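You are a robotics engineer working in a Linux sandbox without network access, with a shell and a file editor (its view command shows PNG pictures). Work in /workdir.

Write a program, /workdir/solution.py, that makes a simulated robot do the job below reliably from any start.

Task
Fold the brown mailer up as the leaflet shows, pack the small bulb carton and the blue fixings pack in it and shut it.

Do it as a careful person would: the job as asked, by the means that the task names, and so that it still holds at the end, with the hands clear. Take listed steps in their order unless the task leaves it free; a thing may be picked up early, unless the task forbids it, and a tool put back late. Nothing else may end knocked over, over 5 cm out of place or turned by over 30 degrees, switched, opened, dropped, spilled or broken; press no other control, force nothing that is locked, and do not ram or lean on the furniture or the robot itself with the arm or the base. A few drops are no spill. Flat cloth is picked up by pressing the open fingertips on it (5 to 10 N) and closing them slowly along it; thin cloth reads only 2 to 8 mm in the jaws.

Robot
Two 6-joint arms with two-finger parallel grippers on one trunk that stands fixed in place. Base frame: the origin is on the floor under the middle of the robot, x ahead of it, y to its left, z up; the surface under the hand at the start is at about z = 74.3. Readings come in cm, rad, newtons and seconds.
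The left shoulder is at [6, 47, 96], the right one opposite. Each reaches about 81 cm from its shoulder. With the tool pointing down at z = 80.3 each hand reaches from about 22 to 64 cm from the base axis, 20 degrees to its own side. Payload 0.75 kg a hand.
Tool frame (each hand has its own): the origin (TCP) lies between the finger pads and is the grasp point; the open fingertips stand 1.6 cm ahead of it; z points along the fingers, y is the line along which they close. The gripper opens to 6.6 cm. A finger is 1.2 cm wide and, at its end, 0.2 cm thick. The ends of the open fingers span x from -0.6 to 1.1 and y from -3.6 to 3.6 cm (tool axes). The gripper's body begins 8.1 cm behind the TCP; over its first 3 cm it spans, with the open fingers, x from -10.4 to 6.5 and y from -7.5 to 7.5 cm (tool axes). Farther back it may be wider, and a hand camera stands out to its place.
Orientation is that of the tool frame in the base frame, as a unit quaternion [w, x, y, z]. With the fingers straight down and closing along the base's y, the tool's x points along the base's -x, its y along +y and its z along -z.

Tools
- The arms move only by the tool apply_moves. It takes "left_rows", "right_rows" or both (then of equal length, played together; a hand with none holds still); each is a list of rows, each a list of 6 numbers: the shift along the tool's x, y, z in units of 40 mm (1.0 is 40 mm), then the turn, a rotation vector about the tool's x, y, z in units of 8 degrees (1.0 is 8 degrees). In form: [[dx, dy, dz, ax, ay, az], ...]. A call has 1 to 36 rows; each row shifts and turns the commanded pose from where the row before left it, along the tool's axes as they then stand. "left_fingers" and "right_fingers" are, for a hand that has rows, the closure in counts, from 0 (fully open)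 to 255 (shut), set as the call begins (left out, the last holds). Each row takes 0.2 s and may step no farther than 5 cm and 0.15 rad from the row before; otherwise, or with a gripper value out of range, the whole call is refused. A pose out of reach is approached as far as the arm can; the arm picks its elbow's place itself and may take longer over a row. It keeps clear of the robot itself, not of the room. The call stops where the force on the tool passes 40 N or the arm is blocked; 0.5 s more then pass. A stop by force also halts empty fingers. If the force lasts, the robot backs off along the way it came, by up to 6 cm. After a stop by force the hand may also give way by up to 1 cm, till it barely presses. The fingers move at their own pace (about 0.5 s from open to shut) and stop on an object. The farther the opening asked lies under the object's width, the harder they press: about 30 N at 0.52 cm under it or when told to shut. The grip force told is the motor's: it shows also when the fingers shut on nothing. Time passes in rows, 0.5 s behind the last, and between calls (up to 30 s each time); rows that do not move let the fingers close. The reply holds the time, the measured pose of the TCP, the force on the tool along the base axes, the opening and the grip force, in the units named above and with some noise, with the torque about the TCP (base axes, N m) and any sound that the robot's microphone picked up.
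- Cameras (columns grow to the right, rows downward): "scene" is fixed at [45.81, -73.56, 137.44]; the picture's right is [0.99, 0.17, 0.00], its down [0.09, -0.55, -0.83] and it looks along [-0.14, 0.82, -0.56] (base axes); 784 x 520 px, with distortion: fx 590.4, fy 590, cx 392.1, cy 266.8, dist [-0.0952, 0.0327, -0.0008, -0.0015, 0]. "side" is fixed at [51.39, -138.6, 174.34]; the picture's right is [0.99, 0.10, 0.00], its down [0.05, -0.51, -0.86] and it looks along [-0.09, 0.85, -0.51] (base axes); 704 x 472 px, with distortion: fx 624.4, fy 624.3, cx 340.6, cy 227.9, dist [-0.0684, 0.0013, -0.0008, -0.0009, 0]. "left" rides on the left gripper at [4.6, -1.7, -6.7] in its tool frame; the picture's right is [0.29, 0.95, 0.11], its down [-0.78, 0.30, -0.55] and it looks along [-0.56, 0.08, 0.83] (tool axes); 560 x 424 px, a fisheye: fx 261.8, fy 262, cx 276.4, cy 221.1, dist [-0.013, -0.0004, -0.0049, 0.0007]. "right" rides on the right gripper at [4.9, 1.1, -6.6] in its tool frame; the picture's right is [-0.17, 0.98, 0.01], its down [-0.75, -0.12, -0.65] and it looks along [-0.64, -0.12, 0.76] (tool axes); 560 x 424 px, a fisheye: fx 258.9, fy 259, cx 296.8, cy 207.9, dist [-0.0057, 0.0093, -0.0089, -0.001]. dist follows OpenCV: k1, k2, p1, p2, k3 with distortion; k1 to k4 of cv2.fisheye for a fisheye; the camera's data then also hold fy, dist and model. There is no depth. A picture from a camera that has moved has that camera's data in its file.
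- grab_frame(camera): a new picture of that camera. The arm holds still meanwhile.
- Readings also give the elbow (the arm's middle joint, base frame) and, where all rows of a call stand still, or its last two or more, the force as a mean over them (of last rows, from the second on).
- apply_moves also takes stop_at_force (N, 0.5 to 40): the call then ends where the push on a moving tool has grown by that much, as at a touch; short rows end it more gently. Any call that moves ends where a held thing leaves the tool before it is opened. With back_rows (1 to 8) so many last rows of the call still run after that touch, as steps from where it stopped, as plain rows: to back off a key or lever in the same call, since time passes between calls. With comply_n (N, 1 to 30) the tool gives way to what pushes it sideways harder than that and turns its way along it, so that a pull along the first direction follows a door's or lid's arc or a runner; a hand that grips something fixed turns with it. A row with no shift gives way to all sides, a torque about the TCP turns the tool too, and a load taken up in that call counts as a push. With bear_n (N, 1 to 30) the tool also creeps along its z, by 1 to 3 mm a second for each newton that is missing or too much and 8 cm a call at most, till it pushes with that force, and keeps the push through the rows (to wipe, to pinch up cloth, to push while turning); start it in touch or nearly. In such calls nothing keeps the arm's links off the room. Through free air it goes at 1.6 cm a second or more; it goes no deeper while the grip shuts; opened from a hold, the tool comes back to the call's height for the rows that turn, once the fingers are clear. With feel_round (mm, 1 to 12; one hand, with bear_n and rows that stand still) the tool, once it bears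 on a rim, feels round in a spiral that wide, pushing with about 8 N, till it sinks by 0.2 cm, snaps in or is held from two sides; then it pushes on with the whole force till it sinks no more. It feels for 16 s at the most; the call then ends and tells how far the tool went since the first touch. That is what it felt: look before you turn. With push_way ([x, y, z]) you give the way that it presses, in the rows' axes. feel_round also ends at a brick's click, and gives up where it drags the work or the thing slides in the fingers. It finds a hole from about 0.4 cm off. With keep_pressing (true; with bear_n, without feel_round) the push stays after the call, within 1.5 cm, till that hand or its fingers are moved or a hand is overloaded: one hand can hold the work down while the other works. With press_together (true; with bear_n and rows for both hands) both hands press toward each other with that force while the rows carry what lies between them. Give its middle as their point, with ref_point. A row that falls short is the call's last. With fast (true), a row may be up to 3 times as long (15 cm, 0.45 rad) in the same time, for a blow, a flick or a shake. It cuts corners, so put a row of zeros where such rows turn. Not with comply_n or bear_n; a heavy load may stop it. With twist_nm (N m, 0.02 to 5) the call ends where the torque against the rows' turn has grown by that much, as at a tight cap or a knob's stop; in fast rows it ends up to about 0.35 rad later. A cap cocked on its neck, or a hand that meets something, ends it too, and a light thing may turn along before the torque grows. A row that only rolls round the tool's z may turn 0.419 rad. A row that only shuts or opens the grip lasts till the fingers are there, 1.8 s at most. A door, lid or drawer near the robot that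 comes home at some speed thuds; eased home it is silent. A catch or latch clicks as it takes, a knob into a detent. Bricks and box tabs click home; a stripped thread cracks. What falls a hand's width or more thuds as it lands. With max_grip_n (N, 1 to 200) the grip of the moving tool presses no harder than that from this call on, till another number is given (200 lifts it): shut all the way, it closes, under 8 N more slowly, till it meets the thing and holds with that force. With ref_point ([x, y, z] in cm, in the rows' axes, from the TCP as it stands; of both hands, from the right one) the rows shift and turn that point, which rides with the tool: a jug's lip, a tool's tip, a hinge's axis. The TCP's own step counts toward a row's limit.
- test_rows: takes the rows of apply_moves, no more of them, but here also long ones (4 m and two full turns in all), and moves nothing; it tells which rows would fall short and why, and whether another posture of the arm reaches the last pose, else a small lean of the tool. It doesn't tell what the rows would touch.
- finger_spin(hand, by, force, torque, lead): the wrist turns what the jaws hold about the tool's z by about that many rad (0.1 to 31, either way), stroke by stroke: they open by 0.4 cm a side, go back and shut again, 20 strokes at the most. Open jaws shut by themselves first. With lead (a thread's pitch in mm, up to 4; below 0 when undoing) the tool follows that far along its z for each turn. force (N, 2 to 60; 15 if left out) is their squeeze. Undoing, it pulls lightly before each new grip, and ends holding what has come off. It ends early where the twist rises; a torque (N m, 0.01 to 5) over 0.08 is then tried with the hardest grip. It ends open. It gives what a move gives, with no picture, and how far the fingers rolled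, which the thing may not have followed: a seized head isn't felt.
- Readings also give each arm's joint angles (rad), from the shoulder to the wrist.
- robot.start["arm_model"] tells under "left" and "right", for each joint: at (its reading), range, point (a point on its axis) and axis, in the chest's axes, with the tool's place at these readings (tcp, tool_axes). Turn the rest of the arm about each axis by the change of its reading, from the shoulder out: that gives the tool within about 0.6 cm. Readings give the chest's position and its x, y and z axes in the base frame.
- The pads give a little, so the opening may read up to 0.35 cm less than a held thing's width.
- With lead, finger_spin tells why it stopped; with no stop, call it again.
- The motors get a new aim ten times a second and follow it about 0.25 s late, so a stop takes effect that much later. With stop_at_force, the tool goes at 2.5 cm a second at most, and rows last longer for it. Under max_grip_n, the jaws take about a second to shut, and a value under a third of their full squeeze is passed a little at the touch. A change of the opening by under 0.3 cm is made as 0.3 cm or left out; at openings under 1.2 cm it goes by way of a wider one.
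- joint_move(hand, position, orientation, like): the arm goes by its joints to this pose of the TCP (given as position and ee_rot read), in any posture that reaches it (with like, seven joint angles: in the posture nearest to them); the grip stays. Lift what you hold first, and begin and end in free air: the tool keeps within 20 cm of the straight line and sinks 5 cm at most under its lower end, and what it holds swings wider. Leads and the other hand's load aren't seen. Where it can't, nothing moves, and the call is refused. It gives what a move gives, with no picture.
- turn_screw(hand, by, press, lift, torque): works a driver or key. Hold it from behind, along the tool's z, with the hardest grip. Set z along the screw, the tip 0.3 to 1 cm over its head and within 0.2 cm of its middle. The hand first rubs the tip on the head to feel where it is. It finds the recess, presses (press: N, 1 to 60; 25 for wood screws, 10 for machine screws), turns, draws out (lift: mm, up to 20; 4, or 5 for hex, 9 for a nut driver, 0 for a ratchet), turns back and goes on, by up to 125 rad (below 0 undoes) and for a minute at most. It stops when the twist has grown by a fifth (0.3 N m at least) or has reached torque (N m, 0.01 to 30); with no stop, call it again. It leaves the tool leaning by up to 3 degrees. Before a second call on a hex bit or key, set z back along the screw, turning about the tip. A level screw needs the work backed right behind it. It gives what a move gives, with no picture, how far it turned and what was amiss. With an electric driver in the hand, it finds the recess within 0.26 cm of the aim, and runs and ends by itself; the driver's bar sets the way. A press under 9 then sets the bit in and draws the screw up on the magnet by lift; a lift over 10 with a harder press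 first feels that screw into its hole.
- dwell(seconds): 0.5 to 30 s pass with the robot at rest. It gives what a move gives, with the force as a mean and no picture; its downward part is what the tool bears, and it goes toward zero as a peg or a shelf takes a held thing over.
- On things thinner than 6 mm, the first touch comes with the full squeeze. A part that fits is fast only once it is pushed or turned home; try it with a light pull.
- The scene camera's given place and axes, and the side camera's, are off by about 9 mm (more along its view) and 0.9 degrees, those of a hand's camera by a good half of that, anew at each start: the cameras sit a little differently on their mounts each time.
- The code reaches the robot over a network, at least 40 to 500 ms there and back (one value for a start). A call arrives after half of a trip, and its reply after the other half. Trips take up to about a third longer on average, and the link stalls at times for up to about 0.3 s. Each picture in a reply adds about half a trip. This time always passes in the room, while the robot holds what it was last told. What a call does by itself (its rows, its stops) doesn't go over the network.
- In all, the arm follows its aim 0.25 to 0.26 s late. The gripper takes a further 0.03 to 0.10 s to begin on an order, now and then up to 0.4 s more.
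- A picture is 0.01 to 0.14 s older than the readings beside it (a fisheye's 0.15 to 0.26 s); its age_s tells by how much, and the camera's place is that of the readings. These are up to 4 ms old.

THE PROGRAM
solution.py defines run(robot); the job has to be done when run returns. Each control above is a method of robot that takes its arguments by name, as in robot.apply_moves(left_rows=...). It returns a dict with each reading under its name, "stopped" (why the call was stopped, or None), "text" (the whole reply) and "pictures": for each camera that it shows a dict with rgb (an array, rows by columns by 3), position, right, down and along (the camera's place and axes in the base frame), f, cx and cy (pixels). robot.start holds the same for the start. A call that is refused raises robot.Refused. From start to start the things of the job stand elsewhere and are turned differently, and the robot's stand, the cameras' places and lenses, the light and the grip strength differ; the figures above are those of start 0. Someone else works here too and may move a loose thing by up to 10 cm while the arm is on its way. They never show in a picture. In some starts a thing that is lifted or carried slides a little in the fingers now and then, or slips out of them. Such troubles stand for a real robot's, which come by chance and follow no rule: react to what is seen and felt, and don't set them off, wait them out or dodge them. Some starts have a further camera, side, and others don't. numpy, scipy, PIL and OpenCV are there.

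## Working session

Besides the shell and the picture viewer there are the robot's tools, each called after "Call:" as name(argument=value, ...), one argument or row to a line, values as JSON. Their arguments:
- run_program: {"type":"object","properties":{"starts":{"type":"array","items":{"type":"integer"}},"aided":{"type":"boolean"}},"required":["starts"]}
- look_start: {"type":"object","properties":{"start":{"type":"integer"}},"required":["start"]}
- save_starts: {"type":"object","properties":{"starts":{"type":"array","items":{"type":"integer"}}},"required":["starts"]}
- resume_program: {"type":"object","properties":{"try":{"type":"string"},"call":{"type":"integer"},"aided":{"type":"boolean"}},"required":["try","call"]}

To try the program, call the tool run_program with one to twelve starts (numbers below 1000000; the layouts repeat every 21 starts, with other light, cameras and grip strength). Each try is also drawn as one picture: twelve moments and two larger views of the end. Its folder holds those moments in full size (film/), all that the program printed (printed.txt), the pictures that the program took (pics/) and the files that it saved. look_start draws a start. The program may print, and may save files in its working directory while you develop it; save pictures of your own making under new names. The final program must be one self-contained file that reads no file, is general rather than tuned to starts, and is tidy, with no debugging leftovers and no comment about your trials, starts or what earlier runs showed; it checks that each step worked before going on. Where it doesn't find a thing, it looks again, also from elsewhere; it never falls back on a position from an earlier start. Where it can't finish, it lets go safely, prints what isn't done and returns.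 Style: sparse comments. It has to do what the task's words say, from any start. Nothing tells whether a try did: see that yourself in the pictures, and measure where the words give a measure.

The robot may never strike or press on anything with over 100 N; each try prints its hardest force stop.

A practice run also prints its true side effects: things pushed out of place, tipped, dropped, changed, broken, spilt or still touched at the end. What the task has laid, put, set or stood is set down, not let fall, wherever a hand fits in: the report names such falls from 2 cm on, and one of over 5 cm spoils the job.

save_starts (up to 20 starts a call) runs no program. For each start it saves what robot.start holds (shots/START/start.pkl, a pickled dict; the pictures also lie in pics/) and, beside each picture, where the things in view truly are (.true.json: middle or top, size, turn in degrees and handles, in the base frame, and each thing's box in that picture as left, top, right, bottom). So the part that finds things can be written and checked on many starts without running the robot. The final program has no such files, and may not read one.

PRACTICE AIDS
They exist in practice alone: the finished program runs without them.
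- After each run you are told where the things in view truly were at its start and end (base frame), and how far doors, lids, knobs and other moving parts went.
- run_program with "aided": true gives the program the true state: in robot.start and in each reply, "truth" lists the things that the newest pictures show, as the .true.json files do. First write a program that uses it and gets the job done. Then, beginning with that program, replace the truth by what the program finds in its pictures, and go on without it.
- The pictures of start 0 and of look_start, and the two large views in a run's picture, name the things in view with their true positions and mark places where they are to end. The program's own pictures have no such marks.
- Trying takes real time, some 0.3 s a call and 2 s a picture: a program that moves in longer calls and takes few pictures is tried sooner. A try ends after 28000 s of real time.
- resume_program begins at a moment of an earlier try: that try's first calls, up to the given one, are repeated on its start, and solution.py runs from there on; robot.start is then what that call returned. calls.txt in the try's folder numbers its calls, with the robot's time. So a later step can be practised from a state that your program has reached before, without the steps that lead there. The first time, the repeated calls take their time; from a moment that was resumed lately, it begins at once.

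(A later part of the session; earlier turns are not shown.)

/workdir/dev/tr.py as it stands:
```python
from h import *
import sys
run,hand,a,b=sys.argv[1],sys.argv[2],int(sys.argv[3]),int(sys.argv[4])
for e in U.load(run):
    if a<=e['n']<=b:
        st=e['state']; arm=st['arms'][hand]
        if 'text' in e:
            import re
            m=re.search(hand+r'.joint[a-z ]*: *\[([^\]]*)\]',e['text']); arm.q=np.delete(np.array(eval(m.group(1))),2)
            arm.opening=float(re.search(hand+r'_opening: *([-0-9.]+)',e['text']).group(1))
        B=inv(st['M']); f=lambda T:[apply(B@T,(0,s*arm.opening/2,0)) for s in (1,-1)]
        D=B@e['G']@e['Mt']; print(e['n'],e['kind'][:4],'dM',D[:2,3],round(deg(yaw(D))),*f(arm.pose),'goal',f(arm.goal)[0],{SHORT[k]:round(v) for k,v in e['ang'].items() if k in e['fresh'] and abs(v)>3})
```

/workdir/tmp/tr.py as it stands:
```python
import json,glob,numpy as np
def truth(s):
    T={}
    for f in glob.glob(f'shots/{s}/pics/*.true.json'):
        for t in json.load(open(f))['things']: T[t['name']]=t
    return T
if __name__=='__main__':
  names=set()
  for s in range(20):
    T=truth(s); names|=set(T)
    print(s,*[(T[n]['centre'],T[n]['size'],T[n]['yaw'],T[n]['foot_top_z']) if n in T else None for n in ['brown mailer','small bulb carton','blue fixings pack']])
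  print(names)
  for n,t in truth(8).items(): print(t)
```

```bash
cd /workdir/dev; python3 tr.py 60.17 right 624 665; echo; python3 tr.py 60.17 left 628 665; echo;  python3 tr.py 60.16 right 642 706
```

```text
624 appl dM [ 0.01 -0.12] 0 [ -1.82 -20.47  17.88] [  2.54 -20.98  17.89] goal [ -1.86 -20.53  18.  ] {'lbe': 90, 'lfe': 90, 'lw': 94, 'lo': 90, 'lt': 84, 'li': 95, 'rbe': 90, 'rfe': 90, 'rw': 95, 'ro': 90, 'rt': 81, 'ri': 99}
625 appl dM [ 1.06 -0.02] 0 [-6.23  0.28 11.79] [-2.05  0.32 13.14] goal [-6.14  0.   11.82] {'F': 91, 'L': 47, 'T': 52, 'lfe': 90, 'lw': 94, 'lo': 90, 'lt': 84, 'li': 95, 'rfe': 90, 'rw': 95, 'rt': 81, 'ri': 99}
626 appl dM [ 2.81 -0.07] 0 [-5.12  0.27 10.89] [-0.96  0.31 12.25] goal [-4.87 -0.   11.05] {'F': 91, 'L': 52, 'T': 52, 'lfe': 90, 'lw': 94, 'lo': 90, 'lt': 84, 'li': 95, 'rfe': 90, 'rw': 95, 'rt': 81, 'ri': 99}
627 appl dM [ 3.24 -0.14] 1 [-5.1   0.08 10.41] [-0.91  0.17 11.66] goal [-4.68 -0.   10.89] {'F': 91, 'L': 56, 'T': 52, 'lfe': 90, 'lw': 94, 'lo': 90, 'lt': 84, 'li': 95, 'rfe': 90, 'rw': 95, 'rt': 81, 'ri': 99}
628 appl dM [ 3.58 -0.21] 0 [-5.17 -0.01  9.48] [-1.08  0.03 11.06] goal [-5.04 -0.   10.09] {'F': 91, 'L': 59, 'T': 52, 'lfe': 90, 'lw': 94, 'lo': 90, 'lt': 84, 'li': 95, 'rfe': 90, 'rw': 95, 'rt': 81, 'ri': 99}
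629 appl dM [ 3.58 -0.21] 0 [-5.17 -0.01  9.48] [-1.08  0.03 11.06] goal [-5.04 -0.   10.09] {'F': 91, 'L': 59, 'T': 52, 'lfe': 90, 'lw': 94, 'lo': 90, 'lt': 84, 'li': 95, 'rfe': 90, 'rw': 95, 'rt': 81, 'ri': 99}
630 appl dM [ 3.15 -0.96] 2 [-5.19 -0.04  9.45] [-1.1  -0.01 11.02] goal [-5.04 -0.   10.09] {'F': 91, 'B': 91, 'L': 60, 'T': 52, 'lbe': 90, 'lfe': 90, 'lw': 94, 'lo': 90, 'lt': 84, 'li': 95, 'rw': 95, 'rt': 81}
631 appl dM [ 3.15 -0.96] 2 [-5.19 -0.04  9.45] [-1.1  -0.01 11.02] goal [-5.04 -0.   10.09] {'F': 91, 'B': 91, 'L': 60, 'T': 52, 'lbe': 90, 'lfe': 90, 'lw': 94, 'lo': 90, 'lt': 84, 'li': 95, 'rw': 95, 'rt': 81}
632 appl dM [ 2.81 -0.83] 3 [-5.53  0.2   9.45] [-1.45  0.26 11.02] goal [-5.03 -0.   10.09] {'F': 91, 'B': 91, 'L': 60, 'T': 52, 'lbe': 90, 'lfe': 90, 'lw': 94, 'lo': 90, 'lt': 84, 'li': 95, 'rw': 95, 'rt': 81}
633 appl dM [ 2.76 -0.82] 3 [-4.4   0.24  9.12] [-1.8   0.28 10.57] goal [-3.36 -0.    9.97] {'F': 91, 'B': 91, 'L': 62, 'T': 63, 'lbe': 90, 'lfe': 90, 'lw': 94, 'lo': 90, 'lt': 84, 'li': 95, 'rw': 95, 'rt': 81}
634 appl dM [ 2.76 -0.81] 3 [-4.4   0.28  9.12] [-1.8   0.32 10.58] goal [-3.36 -0.    9.97] {'F': 91, 'B': 91, 'L': 62, 'T': 63, 'lbe': 90, 'lfe': 90, 'lw': 94, 'lo': 90, 'lt': 84, 'li': 95, 'rw': 95, 'rt': 81}
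635 appl dM [ 2.75 -0.81] 3 [-4.39  0.28  9.13] [-1.81  0.32 10.58] goal [-3.35 -0.    9.97] {'F': 91, 'B': 91, 'L': 61, 'T': 65, 'lbe': 90, 'lfe': 90, 'lw': 94, 'lo': 90, 'lt': 84, 'li': 95, 'rw': 95, 'rt': 81}
636 appl dM [ 2.75 -0.81] 3 [-4.4   0.28  9.12] [-1.8   0.32 10.58] goal [-3.36 -0.    9.97] {'F': 91, 'B': 91, 'L': 61, 'T': 65, 'lbe': 90, 'lfe': 90, 'lw': 94, 'lo': 90, 'lt': 84, 'li': 95, 'rw': 95, 'rt': 81}
637 appl dM [ 2.73 -0.8 ] 3 [-4.52  0.29  8.22] [-2.11  0.32 10.01] goal [-3.79 -0.    8.87] {'F': 91, 'B': 91, 'L': 63, 'T': 65, 'lbe': 90, 'lfe': 90, 'lw': 94, 'lo': 90, 'lt': 84, 'li': 95, 'rw': 95, 'rt': 81}
638 appl dM [ 2.73 -0.8 ] 3 [-4.51  0.29  8.22] [-2.1   0.33 10.02] goal [-3.79 -0.    8.87] {'F': 91, 'B': 91, 'L': 63, 'T': 65, 'lbe': 90, 'lfe': 90, 'lw': 94, 'lo': 90, 'lt': 84, 'li': 95, 'rw': 95, 'rt': 81}
639 appl dM [ 2.73 -0.8 ] 3 [-4.51  0.29  8.22] [-2.1   0.33 10.02] goal [-3.79 -0.    8.87] {'F': 91, 'B': 91, 'L': 63, 'T': 65, 'lbe': 90, 'lfe': 90, 'lw': 94, 'lo': 90, 'lt': 84, 'li': 95, 'rw': 95, 'rt': 81}
640 appl dM [ 2.73 -0.8 ] 3 [-4.51  0.29  8.22] [-2.1   0.33 10.02] goal [-3.79 -0.    8.87] {'F': 91, 'B': 91, 'L': 63, 'T': 65, 'lbe': 90, 'lfe': 90, 'lw': 94, 'lo': 90, 'lt': 84, 'li': 95, 'rw': 95, 'rt': 81}
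641 appl dM [ 2.69 -0.79] 3 [-4.6   0.29  7.29] [-2.41  0.32  9.39] goal [-4.09  0.    7.73] {'F': 91, 'B': 91, 'L': 67, 'T': 66, 'lbe': 90, 'lfe': 90, 'lw': 94, 'lo': 90, 'lt': 84, 'li': 95, 'rfe': 90, 'rw': 95}
642 appl dM [ 2.69 -0.79] 3 [-4.6   0.27  7.2 ] [-2.4   0.31  9.3 ] goal [-4.09  0.    7.73] {'F': 91, 'B': 91, 'L': 68, 'T': 66, 'lbe': 90, 'lfe': 90, 'lw': 94, 'lo': 90, 'lt': 84, 'li': 95, 'rfe': 90, 'rw': 95}
643 appl dM [ 2.69 -0.79] 3 [-4.6   0.27  7.2 ] [-2.4   0.31  9.3 ] goal [-4.09  0.    7.73] {'F': 91, 'B': 91, 'L': 68, 'T': 66, 'lbe': 90, 'lfe': 90, 'lw': 94, 'lo': 90, 'lt': 84, 'li': 95, 'rfe': 90, 'rw': 95}
644 appl dM [ 2.65 -0.75] 3 [-4.68  0.31  7.2 ] [-2.48  0.36  9.31] goal [-4.09  0.    7.73] {'F': 91, 'B': 91, 'L': 68, 'T': 66, 'lbe': 90, 'lfe': 90, 'lw': 94, 'lo': 90, 'lt': 84, 'li': 95, 'rfe': 90, 'rw': 95}
645 appl dM [ 2.6  -0.73] 4 [-4.75  0.28  6.07] [-2.82  0.34  8.43] goal [-4.23  0.    6.56] {'F': 91, 'B': 91, 'L': 73, 'T': 67, 'lbe': 90, 'lfe': 90, 'lw': 94, 'lo': 90, 'lt': 84, 'li': 95, 'rfe': 90, 'rw': 95}
646 appl dM [ 2.6  -0.73] 4 [-4.75  0.25  5.99] [-2.82  0.31  8.35] goal [-4.23  0.    6.56] {'F': 91, 'B': 91, 'L': 73, 'T': 67, 'lbe': 90, 'lfe': 90, 'lw': 94, 'lo': 90, 'lt': 84, 'li': 95, 'rfe': 90, 'rw': 95}
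647 appl dM [ 2.6  -0.73] 4 [-4.75  0.25  5.99] [-2.82  0.31  8.35] goal [-4.23  0.    6.56] {'F': 91, 'B': 91, 'L': 73, 'T': 67, 'lbe': 90, 'lfe': 90, 'lw': 94, 'lo': 90, 'lt': 84, 'li': 95, 'rfe': 90, 'rw': 95}
648 appl dM [ 2.6  -0.73] 4 [-4.75  0.25  5.99] [-2.82  0.31  8.35] goal [-4.23  0.    6.56] {'F': 91, 'B': 91, 'L': 73, 'T': 67, 'lbe': 90, 'lfe': 90, 'lw': 94, 'lo': 90, 'lt': 84, 'li': 95, 'rfe': 90, 'rw': 95}
649 appl dM [ 2.66 -0.77] 4 [-5.9   0.11  4.65] [-2.7   0.3   7.87] goal [-5.68 -0.    5.63] {'F': 91, 'B': 90, 'L': 77, 'T': 75, 'lbe': 90, 'lfe': 90, 'lw': 94, 'lo': 90, 'lt': 84, 'li': 95, 'rfe': 90, 'rw': 95}
650 appl dM [ 2.82 -0.92] 6 [-7.28  0.23  5.41] [-3.05  0.06  7.36] goal [-7.12  0.21  5.98] {'F': 91, 'B': 91, 'L': 78, 'T': 60, 'lbe': 90, 'lfe': 90, 'lw': 94, 'lo': 90, 'lt': 84, 'li': 95, 'rfe': 90, 'rw': 95}
651 appl dM [ 2.78 -0.95] 6 [-7.44  0.26  4.34] [-3.21  0.1   6.29] goal [-7.3   0.21  4.96] {'F': 91, 'B': 91, 'L': 83, 'T': 60, 'lbe': 90, 'lfe': 90, 'lw': 94, 'lo': 90, 'lt': 84, 'li': 95, 'rfe': 90, 'rw': 95}
652 appl dM [ 2.76 -0.95] 6 [-7.79  0.39  3.52] [-3.56  0.26  5.47] goal [-7.35  0.21  3.78] {'F': 91, 'B': 91, 'L': 85, 'T': 60, 'lbe': 90, 'lfe': 90, 'lw': 94, 'lo': 90, 'lt': 84, 'li': 95, 'rfe': 90, 'rw': 95}
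653 appl dM [ 2.68 -0.95] 6 [-9.34 -0.74  7.78] [-5.12 -0.91  9.74] goal [-9.44 -0.8   8.2 ] {'F': 91, 'B': 91, 'L': 59, 'T': 58, 'lbe': 90, 'lfe': 90, 'lw': 94, 'lo': 90, 'lt': 84, 'li': 95, 'rbe': 90, 'rw': 95}
654 appl dM [ 2.7  -1.05] 6 [-9.39 -0.76  7.76] [-5.16 -0.92  9.71] goal [-9.44 -0.8   8.2 ] {'F': 91, 'B': 91, 'L': 56, 'T': 58, 'lbe': 90, 'lfe': 90, 'lw': 94, 'lo': 90, 'lt': 84, 'li': 95, 'rbe': 90, 'rw': 95}
655 appl dM [ 2.74 -1.05] 6 [-9.99 -0.51  8.1 ] [-4.42 -0.76 10.74] goal [-10.07  -0.73   7.44] {'F': 91, 'B': 90, 'L': 54, 'T': 58, 'lbe': 90, 'lfe': 90, 'lw': 94, 'lo': 90, 'lt': 84, 'li': 95, 'rbe': 90, 'rw': 95}
656 appl dM [ 2.72 -1.06] 6 [-11.56  -1.25  13.59] [-6.01 -1.49 16.25] goal [-11.74  -1.49  13.  ] {'F': 91, 'B': 90, 'L': 52, 'T': 58, 'lbe': 90, 'lfe': 90, 'lw': 94, 'lo': 90, 'lt': 84, 'li': 95, 'rbe': 90, 'rw': 95}
657 appl dM [3.95 1.69] -1 [-11.56  -1.25  13.59] [-6.01 -1.49 16.25] goal [-11.74  -1.49  13.  ] {'F': 91, 'B': 90, 'L': 49, 'T': 58, 'lbe': 90, 'lfe': 90, 'lw': 94, 'lo': 90, 'lt': 84, 'li': 95, 'rbe': 90, 'rw': 95}
658 appl dM [1.05 3.28] 2 [-11.56  -1.25  13.59] [-6.01 -1.49 16.25] goal [-11.74  -1.49  13.  ] {'B': 90, 'L': 49, 'T': 58, 'lbe': 90, 'lfe': 90, 'lw': 94, 'lo': 90, 'lt': 84, 'li': 95, 'rbe': 90, 'rw': 95, 'rt': 81}
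659 appl dM [-1.3  18.61] 27 [-11.56  -1.27  13.58] [-6.01 -1.52 16.24] goal [-11.74  -1.49  13.  ] {'B': 90, 'L': 46, 'lbe': 90, 'lfe': 90, 'lw': 94, 'lo': 90, 'lt': 84, 'li': 95, 'rbe': 90, 'rw': 95, 'rt': 81, 'ri': 99}
660 pic dM [-1.32 18.62] 27 [-11.56  -1.27  13.58] [-6.01 -1.52 16.24] goal [-11.74  -1.49  13.  ] {'B': 90, 'L': 46, 'lbe': 90, 'lfe': 90, 'lw': 94, 'lo': 90, 'lt': 84, 'li': 95, 'rbe': 90, 'rw': 95, 'rt': 81, 'ri': 99}
661 appl dM [-1.36 18.62] 26 [-11.84  -1.26  13.47] [-5.91 -1.5  16.28] goal [-11.92  -1.48  12.91] {'B': 90, 'L': 46, 'lbe': 90, 'lfe': 90, 'lw': 94, 'lo': 90, 'lt': 84, 'li': 95, 'rbe': 90, 'rw': 95, 'rt': 81, 'ri': 99}
662 appl dM [-1.44 18.65] 26 [-8.14 -2.97 21.76] [-4.52 -8.37 20.84] goal [-8.14 -3.06 20.94] {'B': 90, 'L': 46, 'lbe': 90, 'lfe': 90, 'lw': 94, 'lo': 90, 'lt': 84, 'li': 95, 'rbe': 90, 'rw': 95, 'rt': 81, 'ri': 99}
663 appl dM [-1.49 18.69] 25 [-8.18 -2.97 21.  ] [-4.61 -8.39 20.1 ] goal [-8.14 -3.06 20.94] {'B': 90, 'L': 46, 'lbe': 90, 'lfe': 90, 'lw': 94, 'lo': 90, 'lt': 84, 'li': 95, 'rbe': 90, 'rw': 95, 'rt': 81, 'ri': 99}
664 pic dM [-1.49 18.69] 25 [-8.18 -2.97 21.  ] [-4.61 -8.39 20.1 ] goal [-8.14 -3.06 20.94] {'B': 90, 'L': 46, 'lbe': 90, 'lfe': 90, 'lw': 94, 'lo': 90, 'lt': 84, 'li': 95, 'rbe': 90, 'rw': 95, 'rt': 81, 'ri': 99}
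665 appl dM [-1.54 18.75] 25 [ -3.83 -20.7   17.86] [  2.68 -21.52  17.86] goal [ -3.81 -20.69  18.  ] {'B': 90, 'L': 46, 'lbe': 90, 'lfe': 90, 'lw': 94, 'lo': 90, 'lt': 84, 'li': 95, 'rbe': 90, 'rw': 95, 'rt': 81, 'ri': 99}

628 appl dM [ 3.58 -0.21] 0 [ 8.47 20.44 17.89] [ 1.94 21.3  17.9 ] goal [ 8.67 20.5  18.  ] {'F': 91, 'L': 59, 'T': 52, 'lfe': 90, 'lw': 94, 'lo': 90, 'lt': 84, 'li': 95, 'rfe': 90, 'rw': 95, 'rt': 81, 'ri': 99}
629 appl dM [ 3.58 -0.21] 0 [ 5.14 20.92 17.86] [ 5.14 20.92 17.86] goal [ 5.4 20.9 18. ] {'F': 91, 'L': 59, 'T': 52, 'lfe': 90, 'lw': 94, 'lo': 90, 'lt': 84, 'li': 95, 'rfe': 90, 'rw': 95, 'rt': 81, 'ri': 99}
630 appl dM [ 3.15 -0.96] 2 [8.02 1.69 6.26] [8.02 1.69 6.26] goal [7.6  2.   4.96] {'F': 91, 'B': 91, 'L': 60, 'T': 52, 'lbe': 90, 'lfe': 90, 'lw': 94, 'lo': 90, 'lt': 84, 'li': 95, 'rw': 95, 'rt': 81}
631 appl dM [ 3.15 -0.96] 2 [8.1  1.49 6.24] [8.1  1.49 6.24] goal [7.6  2.   4.96] {'F': 91, 'B': 91, 'L': 60, 'T': 52, 'lbe': 90, 'lfe': 90, 'lw': 94, 'lo': 90, 'lt': 84, 'li': 95, 'rw': 95, 'rt': 81}
632 appl dM [ 2.81 -0.83] 3 [7.58 2.3  6.23] [7.58 2.3  6.23] goal [5.85 2.   4.96] {'F': 91, 'B': 91, 'L': 60, 'T': 52, 'lbe': 90, 'lfe': 90, 'lw': 94, 'lo': 90, 'lt': 84, 'li': 95, 'rw': 95, 'rt': 81}
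633 appl dM [ 2.76 -0.82] 3 [7.57 2.33 6.16] [7.57 2.33 6.16] goal [5.85 2.   4.96] {'F': 91, 'B': 91, 'L': 62, 'T': 63, 'lbe': 90, 'lfe': 90, 'lw': 94, 'lo': 90, 'lt': 84, 'li': 95, 'rw': 95, 'rt': 81}
634 appl dM [ 2.76 -0.81] 3 [7.56 2.32 6.24] [7.56 2.32 6.24] goal [5.85 2.   4.96] {'F': 91, 'B': 91, 'L': 62, 'T': 63, 'lbe': 90, 'lfe': 90, 'lw': 94, 'lo': 90, 'lt': 84, 'li': 95, 'rw': 95, 'rt': 81}
635 appl dM [ 2.75 -0.81] 3 [7.48 2.33 6.19] [7.48 2.33 6.19] goal [5.85 2.   4.96] {'F': 91, 'B': 91, 'L': 61, 'T': 65, 'lbe': 90, 'lfe': 90, 'lw': 94, 'lo': 90, 'lt': 84, 'li': 95, 'rw': 95, 'rt': 81}
636 appl dM [ 2.75 -0.81] 3 [7.44 2.34 6.21] [7.44 2.34 6.21] goal [5.85 2.   4.96] {'F': 91, 'B': 91, 'L': 61, 'T': 65, 'lbe': 90, 'lfe': 90, 'lw': 94, 'lo': 90, 'lt': 84, 'li': 95, 'rw': 95, 'rt': 81}
637 appl dM [ 2.73 -0.8 ] 3 [7.41 2.35 6.22] [7.41 2.35 6.22] goal [5.85 2.   4.96] {'F': 91, 'B': 91, 'L': 63, 'T': 65, 'lbe': 90, 'lfe': 90, 'lw': 94, 'lo': 90, 'lt': 84, 'li': 95, 'rw': 95, 'rt': 81}
638 appl dM [ 2.73 -0.8 ] 3 [7.41 2.35 6.22] [7.41 2.35 6.22] goal [5.85 2.   4.96] {'F': 91, 'B': 91, 'L': 63, 'T': 65, 'lbe': 90, 'lfe': 90, 'lw': 94, 'lo': 90, 'lt': 84, 'li': 95, 'rw': 95, 'rt': 81}
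639 appl dM [ 2.73 -0.8 ] 3 [7.41 2.35 6.22] [7.41 2.35 6.22] goal [5.85 2.   4.96] {'F': 91, 'B': 91, 'L': 63, 'T': 65, 'lbe': 90, 'lfe': 90, 'lw': 94, 'lo': 90, 'lt': 84, 'li': 95, 'rw': 95, 'rt': 81}
640 appl dM [ 2.73 -0.8 ] 3 [7.41 2.35 6.22] [7.41 2.35 6.22] goal [5.85 2.   4.96] {'F': 91, 'B': 91, 'L': 63, 'T': 65, 'lbe': 90, 'lfe': 90, 'lw': 94, 'lo': 90, 'lt': 84, 'li': 95, 'rw': 95, 'rt': 81}
641 appl dM [ 2.69 -0.79] 3 [7.38 2.38 6.2 ] [7.38 2.38 6.2 ] goal [5.85 2.   4.96] {'F': 91, 'B': 91, 'L': 67, 'T': 66, 'lbe': 90, 'lfe': 90, 'lw': 94, 'lo': 90, 'lt': 84, 'li': 95, 'rfe': 90, 'rw': 95}
642 appl dM [ 2.69 -0.79] 3 [7.38 2.38 6.2 ] [7.38 2.38 6.2 ] goal [5.85 2.   4.96] {'F': 91, 'B': 91, 'L': 68, 'T': 66, 'lbe': 90, 'lfe': 90, 'lw': 94, 'lo': 90, 'lt': 84, 'li': 95, 'rfe': 90, 'rw': 95}
643 appl dM [ 2.69 -0.79] 3 [7.38 2.38 6.2 ] [7.38 2.38 6.2 ] goal [5.85 2.   4.96] {'F': 91, 'B': 91, 'L': 68, 'T': 66, 'lbe': 90, 'lfe': 90, 'lw': 94, 'lo': 90, 'lt': 84, 'li': 95, 'rfe': 90, 'rw': 95}
644 appl dM [ 2.65 -0.75] 3 [7.28 2.43 6.16] [7.28 2.43 6.16] goal [5.85 2.   4.96] {'F': 91, 'B': 91, 'L': 68, 'T': 66, 'lbe': 90, 'lfe': 90, 'lw': 94, 'lo': 90, 'lt': 84, 'li': 95, 'rfe': 90, 'rw': 95}
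645 appl dM [ 2.6  -0.73] 4 [7.22 2.46 6.17] [7.22 2.46 6.17] goal [5.85 2.   4.96] {'F': 91, 'B': 91, 'L': 73, 'T': 67, 'lbe': 90, 'lfe': 90, 'lw': 94, 'lo': 90, 'lt': 84, 'li': 95, 'rfe': 90, 'rw': 95}
646 appl dM [ 2.6  -0.73] 4 [7.22 2.46 6.17] [7.22 2.46 6.17] goal [5.85 2.   4.96] {'F': 91, 'B': 91, 'L': 73, 'T': 67, 'lbe': 90, 'lfe': 90, 'lw': 94, 'lo': 90, 'lt': 84, 'li': 95, 'rfe': 90, 'rw': 95}
647 appl dM [ 2.6  -0.73] 4 [7.23 2.4  6.24] [7.23 2.4  6.24] goal [5.85 2.   4.96] {'F': 91, 'B': 91, 'L': 73, 'T': 67, 'lbe': 90, 'lfe': 90, 'lw': 94, 'lo': 90, 'lt': 84, 'li': 95, 'rfe': 90, 'rw': 95}
648 appl dM [ 2.6  -0.73] 4 [7.23 2.4  6.24] [7.23 2.4  6.24] goal [5.85 2.   4.96] {'F': 91, 'B': 91, 'L': 73, 'T': 67, 'lbe': 90, 'lfe': 90, 'lw': 94, 'lo': 90, 'lt': 84, 'li': 95, 'rfe': 90, 'rw': 95}
649 appl dM [ 2.66 -0.77] 4 [7.42 2.45 6.19] [7.42 2.45 6.19] goal [5.85 2.   4.96] {'F': 91, 'B': 90, 'L': 77, 'T': 75, 'lbe': 90, 'lfe': 90, 'lw': 94, 'lo': 90, 'lt': 84, 'li': 95, 'rfe': 90, 'rw': 95}
650 appl dM [ 2.82 -0.92] 6 [7.25 2.48 6.17] [7.25 2.48 6.17] goal [5.85 2.   4.96] {'F': 91, 'B': 91, 'L': 78, 'T': 60, 'lbe': 90, 'lfe': 90, 'lw': 94, 'lo': 90, 'lt': 84, 'li': 95, 'rfe': 90, 'rw': 95}
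651 appl dM [ 2.78 -0.95] 6 [7.22 2.49 6.19] [7.22 2.49 6.19] goal [5.85 2.   4.96] {'F': 91, 'B': 91, 'L': 83, 'T': 60, 'lbe': 90, 'lfe': 90, 'lw': 94, 'lo': 90, 'lt': 84, 'li': 95, 'rfe': 90, 'rw': 95}
652 appl dM [ 2.76 -0.95] 6 [7.22 2.49 6.19] [7.22 2.49 6.19] goal [5.85 2.   4.96] {'F': 91, 'B': 91, 'L': 85, 'T': 60, 'lbe': 90, 'lfe': 90, 'lw': 94, 'lo': 90, 'lt': 84, 'li': 95, 'rfe': 90, 'rw': 95}
653 appl dM [ 2.68 -0.95] 6 [7.19 2.47 6.23] [7.19 2.47 6.23] goal [5.85 2.   4.96] {'F': 91, 'B': 91, 'L': 59, 'T': 58, 'lbe': 90, 'lfe': 90, 'lw': 94, 'lo': 90, 'lt': 84, 'li': 95, 'rbe': 90, 'rw': 95}
654 appl dM [ 2.7  -1.05] 6 [7.26 2.37 6.24] [7.26 2.37 6.24] goal [8.35 2.   4.96] {'F': 91, 'B': 91, 'L': 56, 'T': 58, 'lbe': 90, 'lfe': 90, 'lw': 94, 'lo': 90, 'lt': 84, 'li': 95, 'rbe': 90, 'rw': 95}
655 appl dM [ 2.74 -1.05] 6 [7.39 2.36 6.24] [7.39 2.36 6.24] goal [7.26 2.37 6.24] {'F': 91, 'B': 90, 'L': 54, 'T': 58, 'lbe': 90, 'lfe': 90, 'lw': 94, 'lo': 90, 'lt': 84, 'li': 95, 'rbe': 90, 'rw': 95}
656 appl dM [ 2.72 -1.06] 6 [7.39 2.36 6.24] [7.39 2.36 6.24] goal [7.26 2.37 6.24] {'F': 91, 'B': 90, 'L': 52, 'T': 58, 'lbe': 90, 'lfe': 90, 'lw': 94, 'lo': 90, 'lt': 84, 'li': 95, 'rbe': 90, 'rw': 95}
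657 appl dM [3.95 1.69] -1 [8.72 4.52 8.47] [8.72 4.52 8.47] goal [8.61 4.56 7.79] {'F': 91, 'B': 90, 'L': 49, 'T': 58, 'lbe': 90, 'lfe': 90, 'lw': 94, 'lo': 90, 'lt': 84, 'li': 95, 'rbe': 90, 'rw': 95}
< truncated lines 74-77 >
...  20.26 18.59] [ 1.3  21.09 18.46] goal [ 7.78 20.21 18.  ] {'B': 90, 'L': 46, 'lbe': 90, 'lfe': 90, 'lw': 94, 'lo': 90, 'lt': 84, 'li': 95, 'rbe': 90, 'rw': 95, 'rt': 81, 'ri': 99}
662 appl dM [-1.44 18.65] 26 [ 7.8  20.26 18.59] [ 1.3  21.09 18.46] goal [ 7.78 20.21 18.  ] {'B': 90, 'L': 46, 'lbe': 90, 'lfe': 90, 'lw': 94, 'lo': 90, 'lt': 84, 'li': 95, 'rbe': 90, 'rw': 95, 'rt': 81, 'ri': 99}
663 appl dM [-1.49 18.69] 25 [ 7.8  20.26 18.59] [ 1.3  21.09 18.46] goal [ 7.78 20.21 18.  ] {'B': 90, 'L': 46, 'lbe': 90, 'lfe': 90, 'lw': 94, 'lo': 90, 'lt': 84, 'li': 95, 'rbe': 90, 'rw': 95, 'rt': 81, 'ri': 99}
664 pic dM [-1.49 18.69] 25 [ 7.8  20.26 18.59] [ 1.3  21.09 18.46] goal [ 7.78 20.21 18.  ] {'B': 90, 'L': 46, 'lbe': 90, 'lfe': 90, 'lw': 94, 'lo': 90, 'lt': 84, 'li': 95, 'rbe': 90, 'rw': 95, 'rt': 81, 'ri': 99}
665 appl dM [-1.54 18.75] 25 [ 7.8  20.26 18.59] [ 1.3  21.09 18.46] goal [ 7.78 20.21 18.  ] {'B': 90, 'L': 46, 'lbe': 90, 'lfe': 90, 'lw': 94, 'lo': 90, 'lt': 84, 'li': 95, 'rbe': 90, 'rw': 95, 'rt': 81, 'ri': 99}

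642 appl dM [0.08 0.02] 0 [  0.28 -21.53  18.39] [  4.73 -21.49  18.41] goal [  0.21 -21.39  18.  ] {'T': 44, 'lbe': 90, 'lfe': 90, 'lw': 95, 'lo': 90, 'lt': 83, 'li': 96, 'rbe': 90, 'rw': 94, 'ro': 90, 'rt': 80, 'ri': 99}
643 appl dM [0.07 0.02] 0 [ 4.03  0.12 21.13] [ 8.06  0.15 19.23] goal [ 4.09 -0.   20.21] {'B': 90, 'T': 44, 'lbe': 90, 'lw': 95, 'lo': 90, 'lt': 83, 'li': 96, 'rbe': 90, 'rw': 94, 'rt': 80, 'ri': 99}
644 appl dM [0.07 0.01] 0 [ 4.12  0.09 20.21] [ 8.13  0.1  18.29] goal [ 4.09 -0.   20.21] {'B': 90, 'T': 44, 'lbe': 90, 'lw': 95, 'lo': 90, 'lt': 83, 'rbe': 90, 'rw': 94, 'ro': 90, 'rt': 80, 'ri': 99}
645 appl dM [0.07 0.01] 0 [ 1.62 -0.08 17.32] [ 5.65 -0.07 15.42] goal [ 1.4  -0.   16.84] {'F': 91, 'B': 90, 'T': 77, 'lbe': 90, 'lw': 95, 'lt': 83, 'rbe': 90, 'rw': 94, 'ro': 90, 'rt': 80, 'ri': 99}
646 appl dM [0.06 0.01] 0 [ 1.46 -0.07 16.47] [ 5.45 -0.07 14.48] goal [ 1.43 -0.   16.45] {'F': 91, 'B': 90, 'L': 3, 'T': 90, 'lw': 95, 'lt': 83, 'li': 96, 'rbe': 90, 'rw': 94, 'ro': 90, 'rt': 80, 'ri': 99}
647 appl dM [0.08 0.02] 0 [-5.24 -0.07  9.97] [-1.04 -0.11 11.58] goal [-5.09 -0.   10.07] {'F': 91, 'B': 91, 'L': 48, 'T': 89, 'lfe': 90, 'lw': 95, 'lt': 83, 'li': 96, 'rfe': 90, 'rw': 94, 'rt': 80, 'ri': 99}
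648 appl dM [0.07 0.02] 0 [-5.19 -0.1   9.89] [-1.01 -0.12 11.51] goal [-5.08 -0.   10.07] {'F': 91, 'B': 91, 'L': 49, 'T': 89, 'lfe': 90, 'lw': 95, 'lt': 83, 'li': 96, 'rfe': 90, 'rw': 94, 'rt': 80, 'ri': 99}
649 appl dM [0.1  0.02] 0 [-5.19 -0.11  9.84] [-1.01 -0.13 11.45] goal [-5.08 -0.   10.07] {'F': 91, 'B': 91, 'L': 49, 'T': 88, 'lbe': 90, 'lw': 95, 'lo': 90, 'lt': 83, 'li': 96, 'rfe': 90, 'rw': 94, 'rt': 80}
650 appl dM [0.1  0.02] 0 [-5.19 -0.11  9.84] [-1.01 -0.13 11.45] goal [-5.08 -0.   10.07] {'F': 91, 'B': 91, 'L': 49, 'T': 88, 'lbe': 90, 'lw': 95, 'lo': 90, 'lt': 83, 'li': 96, 'rfe': 90, 'rw': 94, 'rt': 80}
651 appl dM [0.09 0.02] 0 [-5.19 -0.11  9.84] [-1.01 -0.13 11.45] goal [-5.08 -0.   10.07] {'F': 91, 'B': 91, 'L': 49, 'T': 88, 'lbe': 90, 'lfe': 90, 'lw': 95, 'lo': 90, 'lt': 83, 'li': 96, 'rw': 94, 'rt': 80}
652 appl dM [0.98 0.17] 3 [-3.62 -0.09  9.81] [-0.91 -0.09 11.34] goal [-3.41 -0.    9.94] {'F': 91, 'B': 91, 'L': 54, 'T': 95, 'lbe': 90, 'lfe': 90, 'lw': 95, 'lo': 90, 'lt': 83, 'li': 96, 'rw': 94, 'rt': 80}
653 appl dM [0.99 0.18] 3 [-3.6  -0.09  9.82] [-0.89 -0.09 11.36] goal [-3.41 -0.    9.94] {'F': 91, 'B': 91, 'L': 54, 'T': 95, 'lbe': 90, 'lfe': 90, 'lw': 95, 'lo': 90, 'lt': 83, 'li': 96, 'rw': 94, 'rt': 80}
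654 appl dM [1.   0.16] 3 [-3.59 -0.05  9.83] [-0.9  -0.05 11.36] goal [-3.4  -0.    9.94] {'F': 91, 'B': 91, 'L': 53, 'T': 96, 'lbe': 90, 'lfe': 90, 'lw': 95, 'lo': 90, 'lt': 83, 'li': 96, 'rw': 94, 'rt': 80}
655 appl dM [0.83 0.24] 4 [-3.6  -0.05  9.83] [-0.89 -0.05 11.36] goal [-3.41 -0.    9.94] {'F': 91, 'B': 91, 'L': 53, 'T': 98, 'lbe': 90, 'lfe': 90, 'lw': 95, 'lo': 90, 'lt': 83, 'li': 96, 'rw': 94, 'rt': 80}
656 appl dM [0.78 0.27] 4 [-3.93 -0.14  8.63] [-1.38 -0.16 10.51] goal [-3.85 -0.    8.83] {'F': 91, 'B': 91, 'L': 58, 'T': 100, 'lbe': 90, 'lw': 95, 'lo': 90, 'lt': 83, 'li': 96, 'rfe': 90, 'rw': 94, 'rt': 80}
657 appl dM [0.77 0.27] 4 [-3.91 -0.14  8.64] [-1.39 -0.16 10.5 ] goal [-3.84 -0.    8.84] {'F': 91, 'B': 91, 'L': 58, 'T': 100, 'lbe': 90, 'lw': 95, 'lo': 90, 'lt': 83, 'li': 96, 'rfe': 90, 'rw': 94, 'rt': 80}
658 appl dM [0.72 0.29] 5 [-3.92 -0.18  8.61] [-1.4  -0.19 10.47] goal [-3.84 -0.    8.84] {'F': 91, 'B': 91, 'L': 59, 'T': 101, 'lbe': 90, 'lw': 95, 'lo': 90, 'lt': 83, 'li': 96, 'rfe': 90, 'rw': 94, 'rt': 80}
659 appl dM [0.66 0.28] 5 [-3.97 -0.15  8.61] [-1.45 -0.17 10.47] goal [-3.84 -0.    8.84] {'F': 91, 'B': 91, 'L': 58, 'T': 102, 'lbe': 90, 'lw': 95, 'lo': 90, 'lt': 83, 'li': 96, 'rfe': 90, 'rw': 94, 'rt': 80}
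660 appl dM [0.64 0.28] 5 [-4.08 -0.05  8.13] [-1.73 -0.09 10.39] goal [-4.16 -0.    7.65] {'F': 91, 'B': 91, 'L': 60, 'T': 102, 'lbe': 90, 'lw': 95, 'lo': 90, 'lt': 83, 'li': 96, 'rfe': 90, 'rw': 94, 'rt': 80}
661 appl dM [0.66 0.35] 5 [-3.94  0.09  7.59] [-1.77 -0.01 10.33] goal [-4.37  0.    6.39] {'F': 91, 'B': 91, 'L': 60, 'T': 106, 'lbe': 90, 'lw': 95, 'lo': 90, 'lt': 83, 'li': 96, 'rfe': 90, 'rw': 94, 'rt': 80}
662 appl dM [0.23 0.44] 5 [-5.1   0.25  6.75] [-1.79  0.17 10.13] goal [-5.75  0.    5.56] {'F': 89, 'B': 91, 'L': 60, 'T': 99, 'lbe': 90, 'lfe': 90, 'lw': 95, 'lo': 90, 'lt': 83, 'li': 96, 'rw': 94, 'rt': 80}
663 appl dM [-0.41  0.36] 6 [-7.24  0.15  5.79] [-3.05 -0.06  7.72] goal [-7.1   0.21  5.99] {'F': 89, 'B': 91, 'L': 78, 'T': 62, 'lbe': 90, 'lfe': 90, 'lw': 95, 'lo': 90, 'lt': 83, 'li': 96, 'rfe': 90, 'rw': 94}
664 appl dM [-0.52  0.32] 6 [-7.31  0.07  4.76] [-3.12 -0.13  6.68] goal [-7.27  0.21  4.97] {'F': 90, 'B': 91, 'L': 84, 'T': 57, 'lbe': 90, 'lfe': 90, 'lw': 95, 'lt': 83, 'li': 96, 'rfe': 90, 'rw': 94, 'rt': 80}
665 appl dM [-0.49  0.47] 6 [-7.24  0.33  4.48] [-3.02  0.11  6.45] goal [-7.34  0.21  3.78] {'F': 91, 'B': 91, 'L': 86, 'T': 55, 'lbe': 90, 'lfe': 90, 'lw': 95, 'lt': 83, 'li': 96, 'rfe': 90, 'rw': 94, 'rt': 80}
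666 appl dM [-1.12 -0.06] 6 [-9.15 -0.77  8.3 ] [-4.97 -1.02 10.23] goal [-9.42 -0.8   8.22] {'F': 91, 'B': 91, 'L': 65, 'T': 55, 'lbe': 90, 'lw': 95, 'lo': 90, 'lt': 83, 'li': 96, 'rbe': 90, 'rw': 94, 'rt': 80}
667 appl dM [-1.13 -0.06] 6 [-9.17 -0.84  8.24] [-4.99 -1.09 10.17] goal [-9.42 -0.8   8.22] {'F': 91, 'B': 91, 'L': 65, 'T': 55, 'lbe': 90, 'lw': 95, 'lo': 90, 'lt': 83, 'li': 96, 'rbe': 90, 'rw': 94, 'rt': 80}
668 appl dM [-1.14 -0.06] 6 [-9.17 -0.84  8.24] [-4.99 -1.09 10.17] goal [-9.42 -0.8   8.22] {'F': 91, 'B': 91, 'L': 65, 'T': 55, 'lbe': 90, 'lfe': 90, 'lw': 95, 'lt': 83, 'rfe': 90, 'rw': 94, 'rt': 80, 'ri': 99}
669 appl dM [-1.14 -0.06] 6 [-9.17 -0.84  8.24] [-4.99 -1.09 10.17] goal [-9.42 -0.8   8.22] {'F': 91, 'B': 91, 'L': 65, 'T': 55, 'lbe': 90, 'lfe': 90, 'lw': 95, 'lt': 83, 'rfe': 90, 'rw': 94, 'rt': 80, 'ri': 99}
670 appl dM [-1.13 -0.05] 6 [-9.22 -0.82  8.24] [-5.04 -1.07 10.17] goal [-9.42 -0.8   8.22] {'F': 91, 'L': 65, 'T': 55, 'lfe': 90, 'lw': 95, 'lt': 83, 'li': 96, 'rfe': 90, 'rw': 94, 'ro': 90, 'rt': 80, 'ri': 99}
671 pic dM [-1.13 -0.05] 6 [-9.22 -0.82  8.24] [-5.04 -1.07 10.17] goal [-9.42 -0.8   8.22] {'F': 91, 'L': 65, 'T': 55, 'lfe': 90, 'lw': 95, 'lt': 83, 'li': 96, 'rfe': 90, 'rw': 94, 'ro': 90, 'rt': 80, 'ri': 99}
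672 appl dM [-1.13 -0.05] 6 [-10.13  -0.77   7.82] [-4.13 -1.12 10.59] goal [-10.33  -0.76   7.8 ] {'F': 91, 'L': 61, 'T': 55, 'lfe': 90, 'lw': 95, 'lt': 83, 'li': 96, 'rfe': 90, 'rw': 94, 'ro': 90, 'rt': 80, 'ri': 99}
673 appl dM [-1.08 -0.23] 7 [-7.64 -4.23 21.08] [-3.35 -9.18 20.17] goal [-7.68 -4.1  20.94] {'F': 91, 'L': 42, 'T': 55, 'lbe': 90, 'lw': 95, 'lo': 90, 'lt': 83, 'rfe': 90, 'rw': 94, 'ro': 90, 'rt': 80, 'ri': 99}
674 pic dM [-1.08 -0.23] 7 [-7.64 -4.23 21.08] [-3.35 -9.18 20.17] goal [-7.68 -4.1  20.94] {'F': 91, 'L': 42, 'T': 55, 'lbe': 90, 'lw': 95, 'lo': 90, 'lt': 83, 'rfe': 90, 'rw': 94, 'ro': 90, 'rt': 80, 'ri': 99}
675 appl dM [-1.1  -0.24] 7 [ -1.11 -21.15  17.85] [  5.5  -21.11  17.82] goal [ -1.06 -21.01  18.  ] {'lbe': 90, 'lfe': 90, 'lw': 95, 'lo': 90, 'lt': 83, 'li': 96, 'rbe': 90, 'rfe': 90, 'rw': 94, 'ro': 90, 'rt': 80, 'ri': 99}
676 pic dM [-1.1  -0.24] 7 [ -1.11 -21.15  17.85] [  5.5  -21.11  17.82] goal [ -1.06 -21.01  18.  ] {'lbe': 90, 'lfe': 90, 'lw': 95, 'lo': 90, 'lt': 83, 'li': 96, 'rbe': 90, 'rfe': 90, 'rw': 94, 'ro': 90, 'rt': 80, 'ri': 99}
677 appl dM [ 0.01 -0.01] 0 [ -1.18 -20.91  17.82] [  3.19 -21.38  17.81] goal [ -1.16 -20.77  18.  ] {'lbe': 90, 'lfe': 90, 'lw': 95, 'lo': 90, 'lt': 83, 'li': 96, 'rbe': 90, 'rfe': 90, 'rw': 94, 'ro': 90, 'rt': 80, 'ri': 99}
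678 appl dM [0.02 0.01] 0 [-6.67 -0.13 13.85] [-2.47 -0.15 15.13] goal [-6.78 -0.   13.61] {'F': 91, 'L': 42, 'T': 55, 'lfe': 90, 'lw': 95, 'lt': 83, 'li': 96, 'rfe': 90, 'rw': 94, 'ro': 90, 'rt': 80, 'ri': 99}
679 appl dM [1.19 0.1 ] 0 [-4.76  0.05 11.53] [-0.53  0.03 12.77] goal [-4.82  0.   11.25] {'F': 91, 'B': 91, 'L': 51, 'T': 58, 'lfe': 90, 'lw': 95, 'lt': 83, 'li': 96, 'rfe': 90, 'rw': 94, 'rt': 80, 'ri': 99}
680 appl dM [1.38 0.04] 1 [-4.89 -0.12 10.77] [-0.65 -0.11 11.93] goal [-4.61  0.   11.09] {'F': 91, 'B': 91, 'L': 54, 'T': 58, 'lfe': 90, 'lw': 95, 'lt': 83, 'li': 96, 'rfe': 90, 'rw': 94, 'rt': 80, 'ri': 99}
681 appl dM [1.63 0.01] 1 [-5.15 -0.16  9.74] [-1.06 -0.16 11.33] goal [-5.09  0.   10.04] {'F': 91, 'L': 59, 'T': 58, 'lfe': 90, 'lw': 95, 'lt': 83, 'li': 96, 'rfe': 90, 'rw': 94, 'ro': 90, 'rt': 80, 'ri': 99}
682 appl dM [1.63 0.01] 1 [-5.17 -0.21  9.68] [-1.07 -0.21 11.26] goal [-5.09  0.   10.04] {'F': 91, 'L': 59, 'T': 58, 'lfe': 90, 'lw': 95, 'lt': 83, 'li': 96, 'rfe': 90, 'rw': 94, 'ro': 90, 'rt': 80, 'ri': 99}
683 appl dM [1.62 0.01] 1 [-5.18 -0.25  9.67] [-1.08 -0.24 11.25] goal [-5.09  0.   10.04] {'F': 91, 'B': 91, 'L': 59, 'T': 58, 'lbe': 90, 'lfe': 90, 'lw': 95, 'lo': 90, 'lt': 83, 'li': 96, 'rw': 94, 'rt': 80}
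684 appl dM [1.03 0.17] 4 [-5.4  -0.11  9.66] [-1.29 -0.08 11.25] goal [-5.1   0.   10.03] {'F': 91, 'B': 91, 'L': 59, 'T': 62, 'lbe': 90, 'lfe': 90, 'lw': 95, 'lo': 90, 'lt': 83, 'li': 96, 'rw': 94, 'rt': 80}
685 appl dM [1.27 0.09] 7 [-3.63 -0.28  9.45] [-0.91 -0.3  11.  ] goal [-3.47  0.    9.89] {'F': 91, 'B': 91, 'L': 58, 'T': 87, 'lbe': 90, 'lfe': 90, 'lw': 95, 'lo': 90, 'lt': 83, 'li': 96, 'rw': 94, 'rt': 80}
686 appl dM [1.25 0.14] 8 [-3.65 -0.31  9.39] [-0.92 -0.31 10.96] goal [-3.48  0.    9.88] {'F': 91, 'B': 91, 'L': 58, 'T': 87, 'lbe': 90, 'lfe': 90, 'lw': 95, 'lo': 90, 'lt': 83, 'li': 96, 'rw': 94, 'rt': 80}
687 appl dM [1.   0.09] 8 [-3.65 -0.31  9.39] [-0.92 -0.31 10.96] goal [-3.48  0.    9.88] {'F': 91, 'B': 91, 'L': 57, 'T': 93, 'lbe': 90, 'lfe': 90, 'lw': 95, 'lo': 90, 'lt': 83, 'li': 96, 'rw': 94, 'rt': 80}
688 appl dM [0.64 0.17] 9 [-3.74 -0.25  9.39] [-0.99 -0.25 10.97] goal [-3.49  0.    9.88] {'F': 91, 'B': 91, 'L': 57, 'T': 99, 'lbe': 90, 'lw': 95, 'lo': 90, 'lt': 83, 'li': 96, 'rbe': 90, 'rw': 94, 'rt': 80}
689 appl dM [0.51 0.15] 10 [-4.1  -0.19  8.48] [-1.59 -0.2  10.37] goal [-3.89  0.    8.78] {'F': 91, 'B': 91, 'L': 60, 'T': 100, 'lbe': 90, 'lfe': 90, 'lw': 95, 'lo': 90, 'lt': 83, 'li': 96, 'rw': 94, 'rt': 80}
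690 appl dM [0.48 0.18] 10 [-4.04 -0.08  7.91] [-1.69 -0.12 10.21] goal [-4.21  0.    7.59] {'F': 91, 'B': 91, 'L': 60, 'T': 106, 'lbe': 90, 'lfe': 90, 'lw': 95, 'lo': 90, 'lt': 83, 'li': 96, 'rw': 94, 'rt': 80}
691 appl dM [0.39 0.18] 10 [-4.39 -0.2   6.13] [-2.39 -0.2   8.58] goal [-4.3   0.    6.47] {'F': 91, 'B': 91, 'L': 73, 'T': 104, 'lbe': 90, 'lfe': 90, 'lw': 95, 'lo': 90, 'lt': 83, 'li': 96, 'rw': 94, 'rt': 80}
692 appl dM [-0.7  0.4] 9 [-5.62  0.01  5.27] [-2.37 -0.02  8.51] goal [-5.73  0.    5.56] {'F': 90, 'B': 91, 'L': 73, 'T': 102, 'lbe': 90, 'lfe': 90, 'lw': 95, 'lt': 83, 'li': 96, 'rfe': 90, 'rw': 94, 'rt': 80}
693 appl dM [-1.2   0.32] 9 [-6.99  0.06  5.74] [-2.81 -0.15  7.68] goal [-7.14  0.21  5.95] {'F': 90, 'B': 91, 'L': 77, 'T': 100, 'lbe': 90, 'lfe': 90, 'lw': 95, 'lt': 83, 'li': 96, 'rfe': 90, 'rw': 94, 'rt': 80}
694 appl dM [-1.26  0.29] 9 [-7.17 -0.06  4.62] [-2.99 -0.28  6.56] goal [-7.31  0.21  4.93] {'F': 90, 'B': 91, 'L': 85, 'T': 94, 'lbe': 90, 'lfe': 90, 'lw': 95, 'lt': 83, 'li': 96, 'rfe': 90, 'rw': 94, 'rt': 80}
695 appl dM [-1.27  0.26] 9 [-7.21  0.01  3.78] [-3.02 -0.23  5.72] goal [-7.36  0.21  3.74] {'F': 89, 'B': 91, 'L': 92, 'T': 88, 'lbe': 90, 'lfe': 90, 'lw': 95, 'lt': 83, 'li': 96, 'rfe': 90, 'rw': 94, 'rt': 80}
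696 appl dM [-1.29  0.26] 9 [-9.25 -1.    8.24] [-5.08 -1.24 10.15] goal [-9.44 -0.8   8.18] {'F': 89, 'B': 91, 'L': 92, 'T': 88, 'lbe': 90, 'lw': 95, 'lo': 90, 'lt': 83, 'li': 96, 'rbe': 90, 'rw': 94, 'rt': 80}
697 appl dM [-1.28  0.27] 9 [-9.25 -1.    8.24] [-5.08 -1.24 10.15] goal [-9.44 -0.8   8.18] {'F': 89, 'B': 91, 'L': 92, 'T': 88, 'lbe': 90, 'lw': 95, 'lt': 83, 'li': 96, 'rbe': 90, 'rfe': 90, 'rw': 94, 'rt': 80}
698 appl dM [-1.29  0.26] 9 [-9.28 -1.04  8.22] [-5.11 -1.28 10.13] goal [-9.44 -0.8   8.18] {'F': 89, 'B': 91, 'L': 92, 'T': 88, 'lbe': 90, 'lfe': 90, 'lw': 95, 'lt': 83, 'rfe': 90, 'rw': 94, 'rt': 80, 'ri': 99}
699 appl dM [-1.29  0.26] 9 [-9.28 -1.04  8.22] [-5.11 -1.28 10.13] goal [-9.44 -0.8   8.18] {'F': 89, 'B': 91, 'L': 92, 'T': 88, 'lbe': 90, 'lfe': 90, 'lw': 95, 'lt': 83, 'rfe': 90, 'rw': 94, 'rt': 80, 'ri': 99}
700 appl dM [-1.28  0.27] 9 [-9.28 -1.04  8.22] [-5.11 -1.28 10.13] goal [-9.44 -0.8   8.18] {'F': 89, 'L': 92, 'T': 88, 'lfe': 90, 'lw': 95, 'lt': 83, 'li': 96, 'rfe': 90, 'rw': 94, 'ro': 90, 'rt': 80, 'ri': 99}
701 pic dM [-1.28  0.27] 9 [-9.28 -1.04  8.22] [-5.11 -1.28 10.13] goal [-9.44 -0.8   8.18] {'F': 89, 'L': 92, 'T': 88, 'lfe': 90, 'lw': 95, 'lt': 83, 'li': 96, 'rfe': 90, 'rw': 94, 'ro': 90, 'rt': 80, 'ri': 99}
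702 appl dM [-1.28  0.27] 9 [-10.19  -0.95   7.82] [-4.2  -1.28 10.55] goal [-10.35  -0.76   7.76] {'F': 89, 'L': 92, 'T': 88, 'lfe': 90, 'lw': 95, 'lt': 83, 'li': 96, 'rfe': 90, 'rw': 94, 'ro': 90, 'rt': 80, 'ri': 99}
703 appl dM [-1.3   0.27] 9 [-7.88 -3.1  21.01] [-4.18 -8.48 20.08] goal [-8.08 -3.22 20.94] {'F': 89, 'L': 92, 'T': 88, 'lbe': 90, 'lo': 90, 'lt': 83, 'rbe': 90, 'rfe': 90, 'rw': 94, 'ro': 90, 'rt': 80, 'ri': 99}
704 pic dM [-1.3   0.27] 9 [-7.88 -3.1  21.01] [-4.18 -8.48 20.08] goal [-8.08 -3.22 20.94] {'F': 89, 'L': 92, 'T': 88, 'lbe': 90, 'lo': 90, 'lt': 83, 'rbe': 90, 'rfe': 90, 'rw': 94, 'ro': 90, 'rt': 80, 'ri': 99}
705 appl dM [-1.29  0.26] 9 [ -3.55 -20.97  17.82] [  3.   -21.67  17.81] goal [ -3.39 -20.77  18.  ] {'lbe': 90, 'lfe': 90, 'lw': 95, 'lo': 90, 'lt': 83, 'li': 96, 'rbe': 90, 'rfe': 90, 'rw': 94, 'ro': 90, 'rt': 80, 'ri': 99}
706 pic dM [-1.29  0.26] 9 [ -3.55 -20.97  17.82] [  3.   -21.67  17.81] goal [ -3.39 -20.77  18.  ] {'lbe': 90, 'lfe': 90, 'lw': 95, 'lo': 90, 'lt': 83, 'li': 96, 'rbe': 90, 'rfe': 90, 'rw': 94, 'ro': 90, 'rt': 80, 'ri': 99}
```

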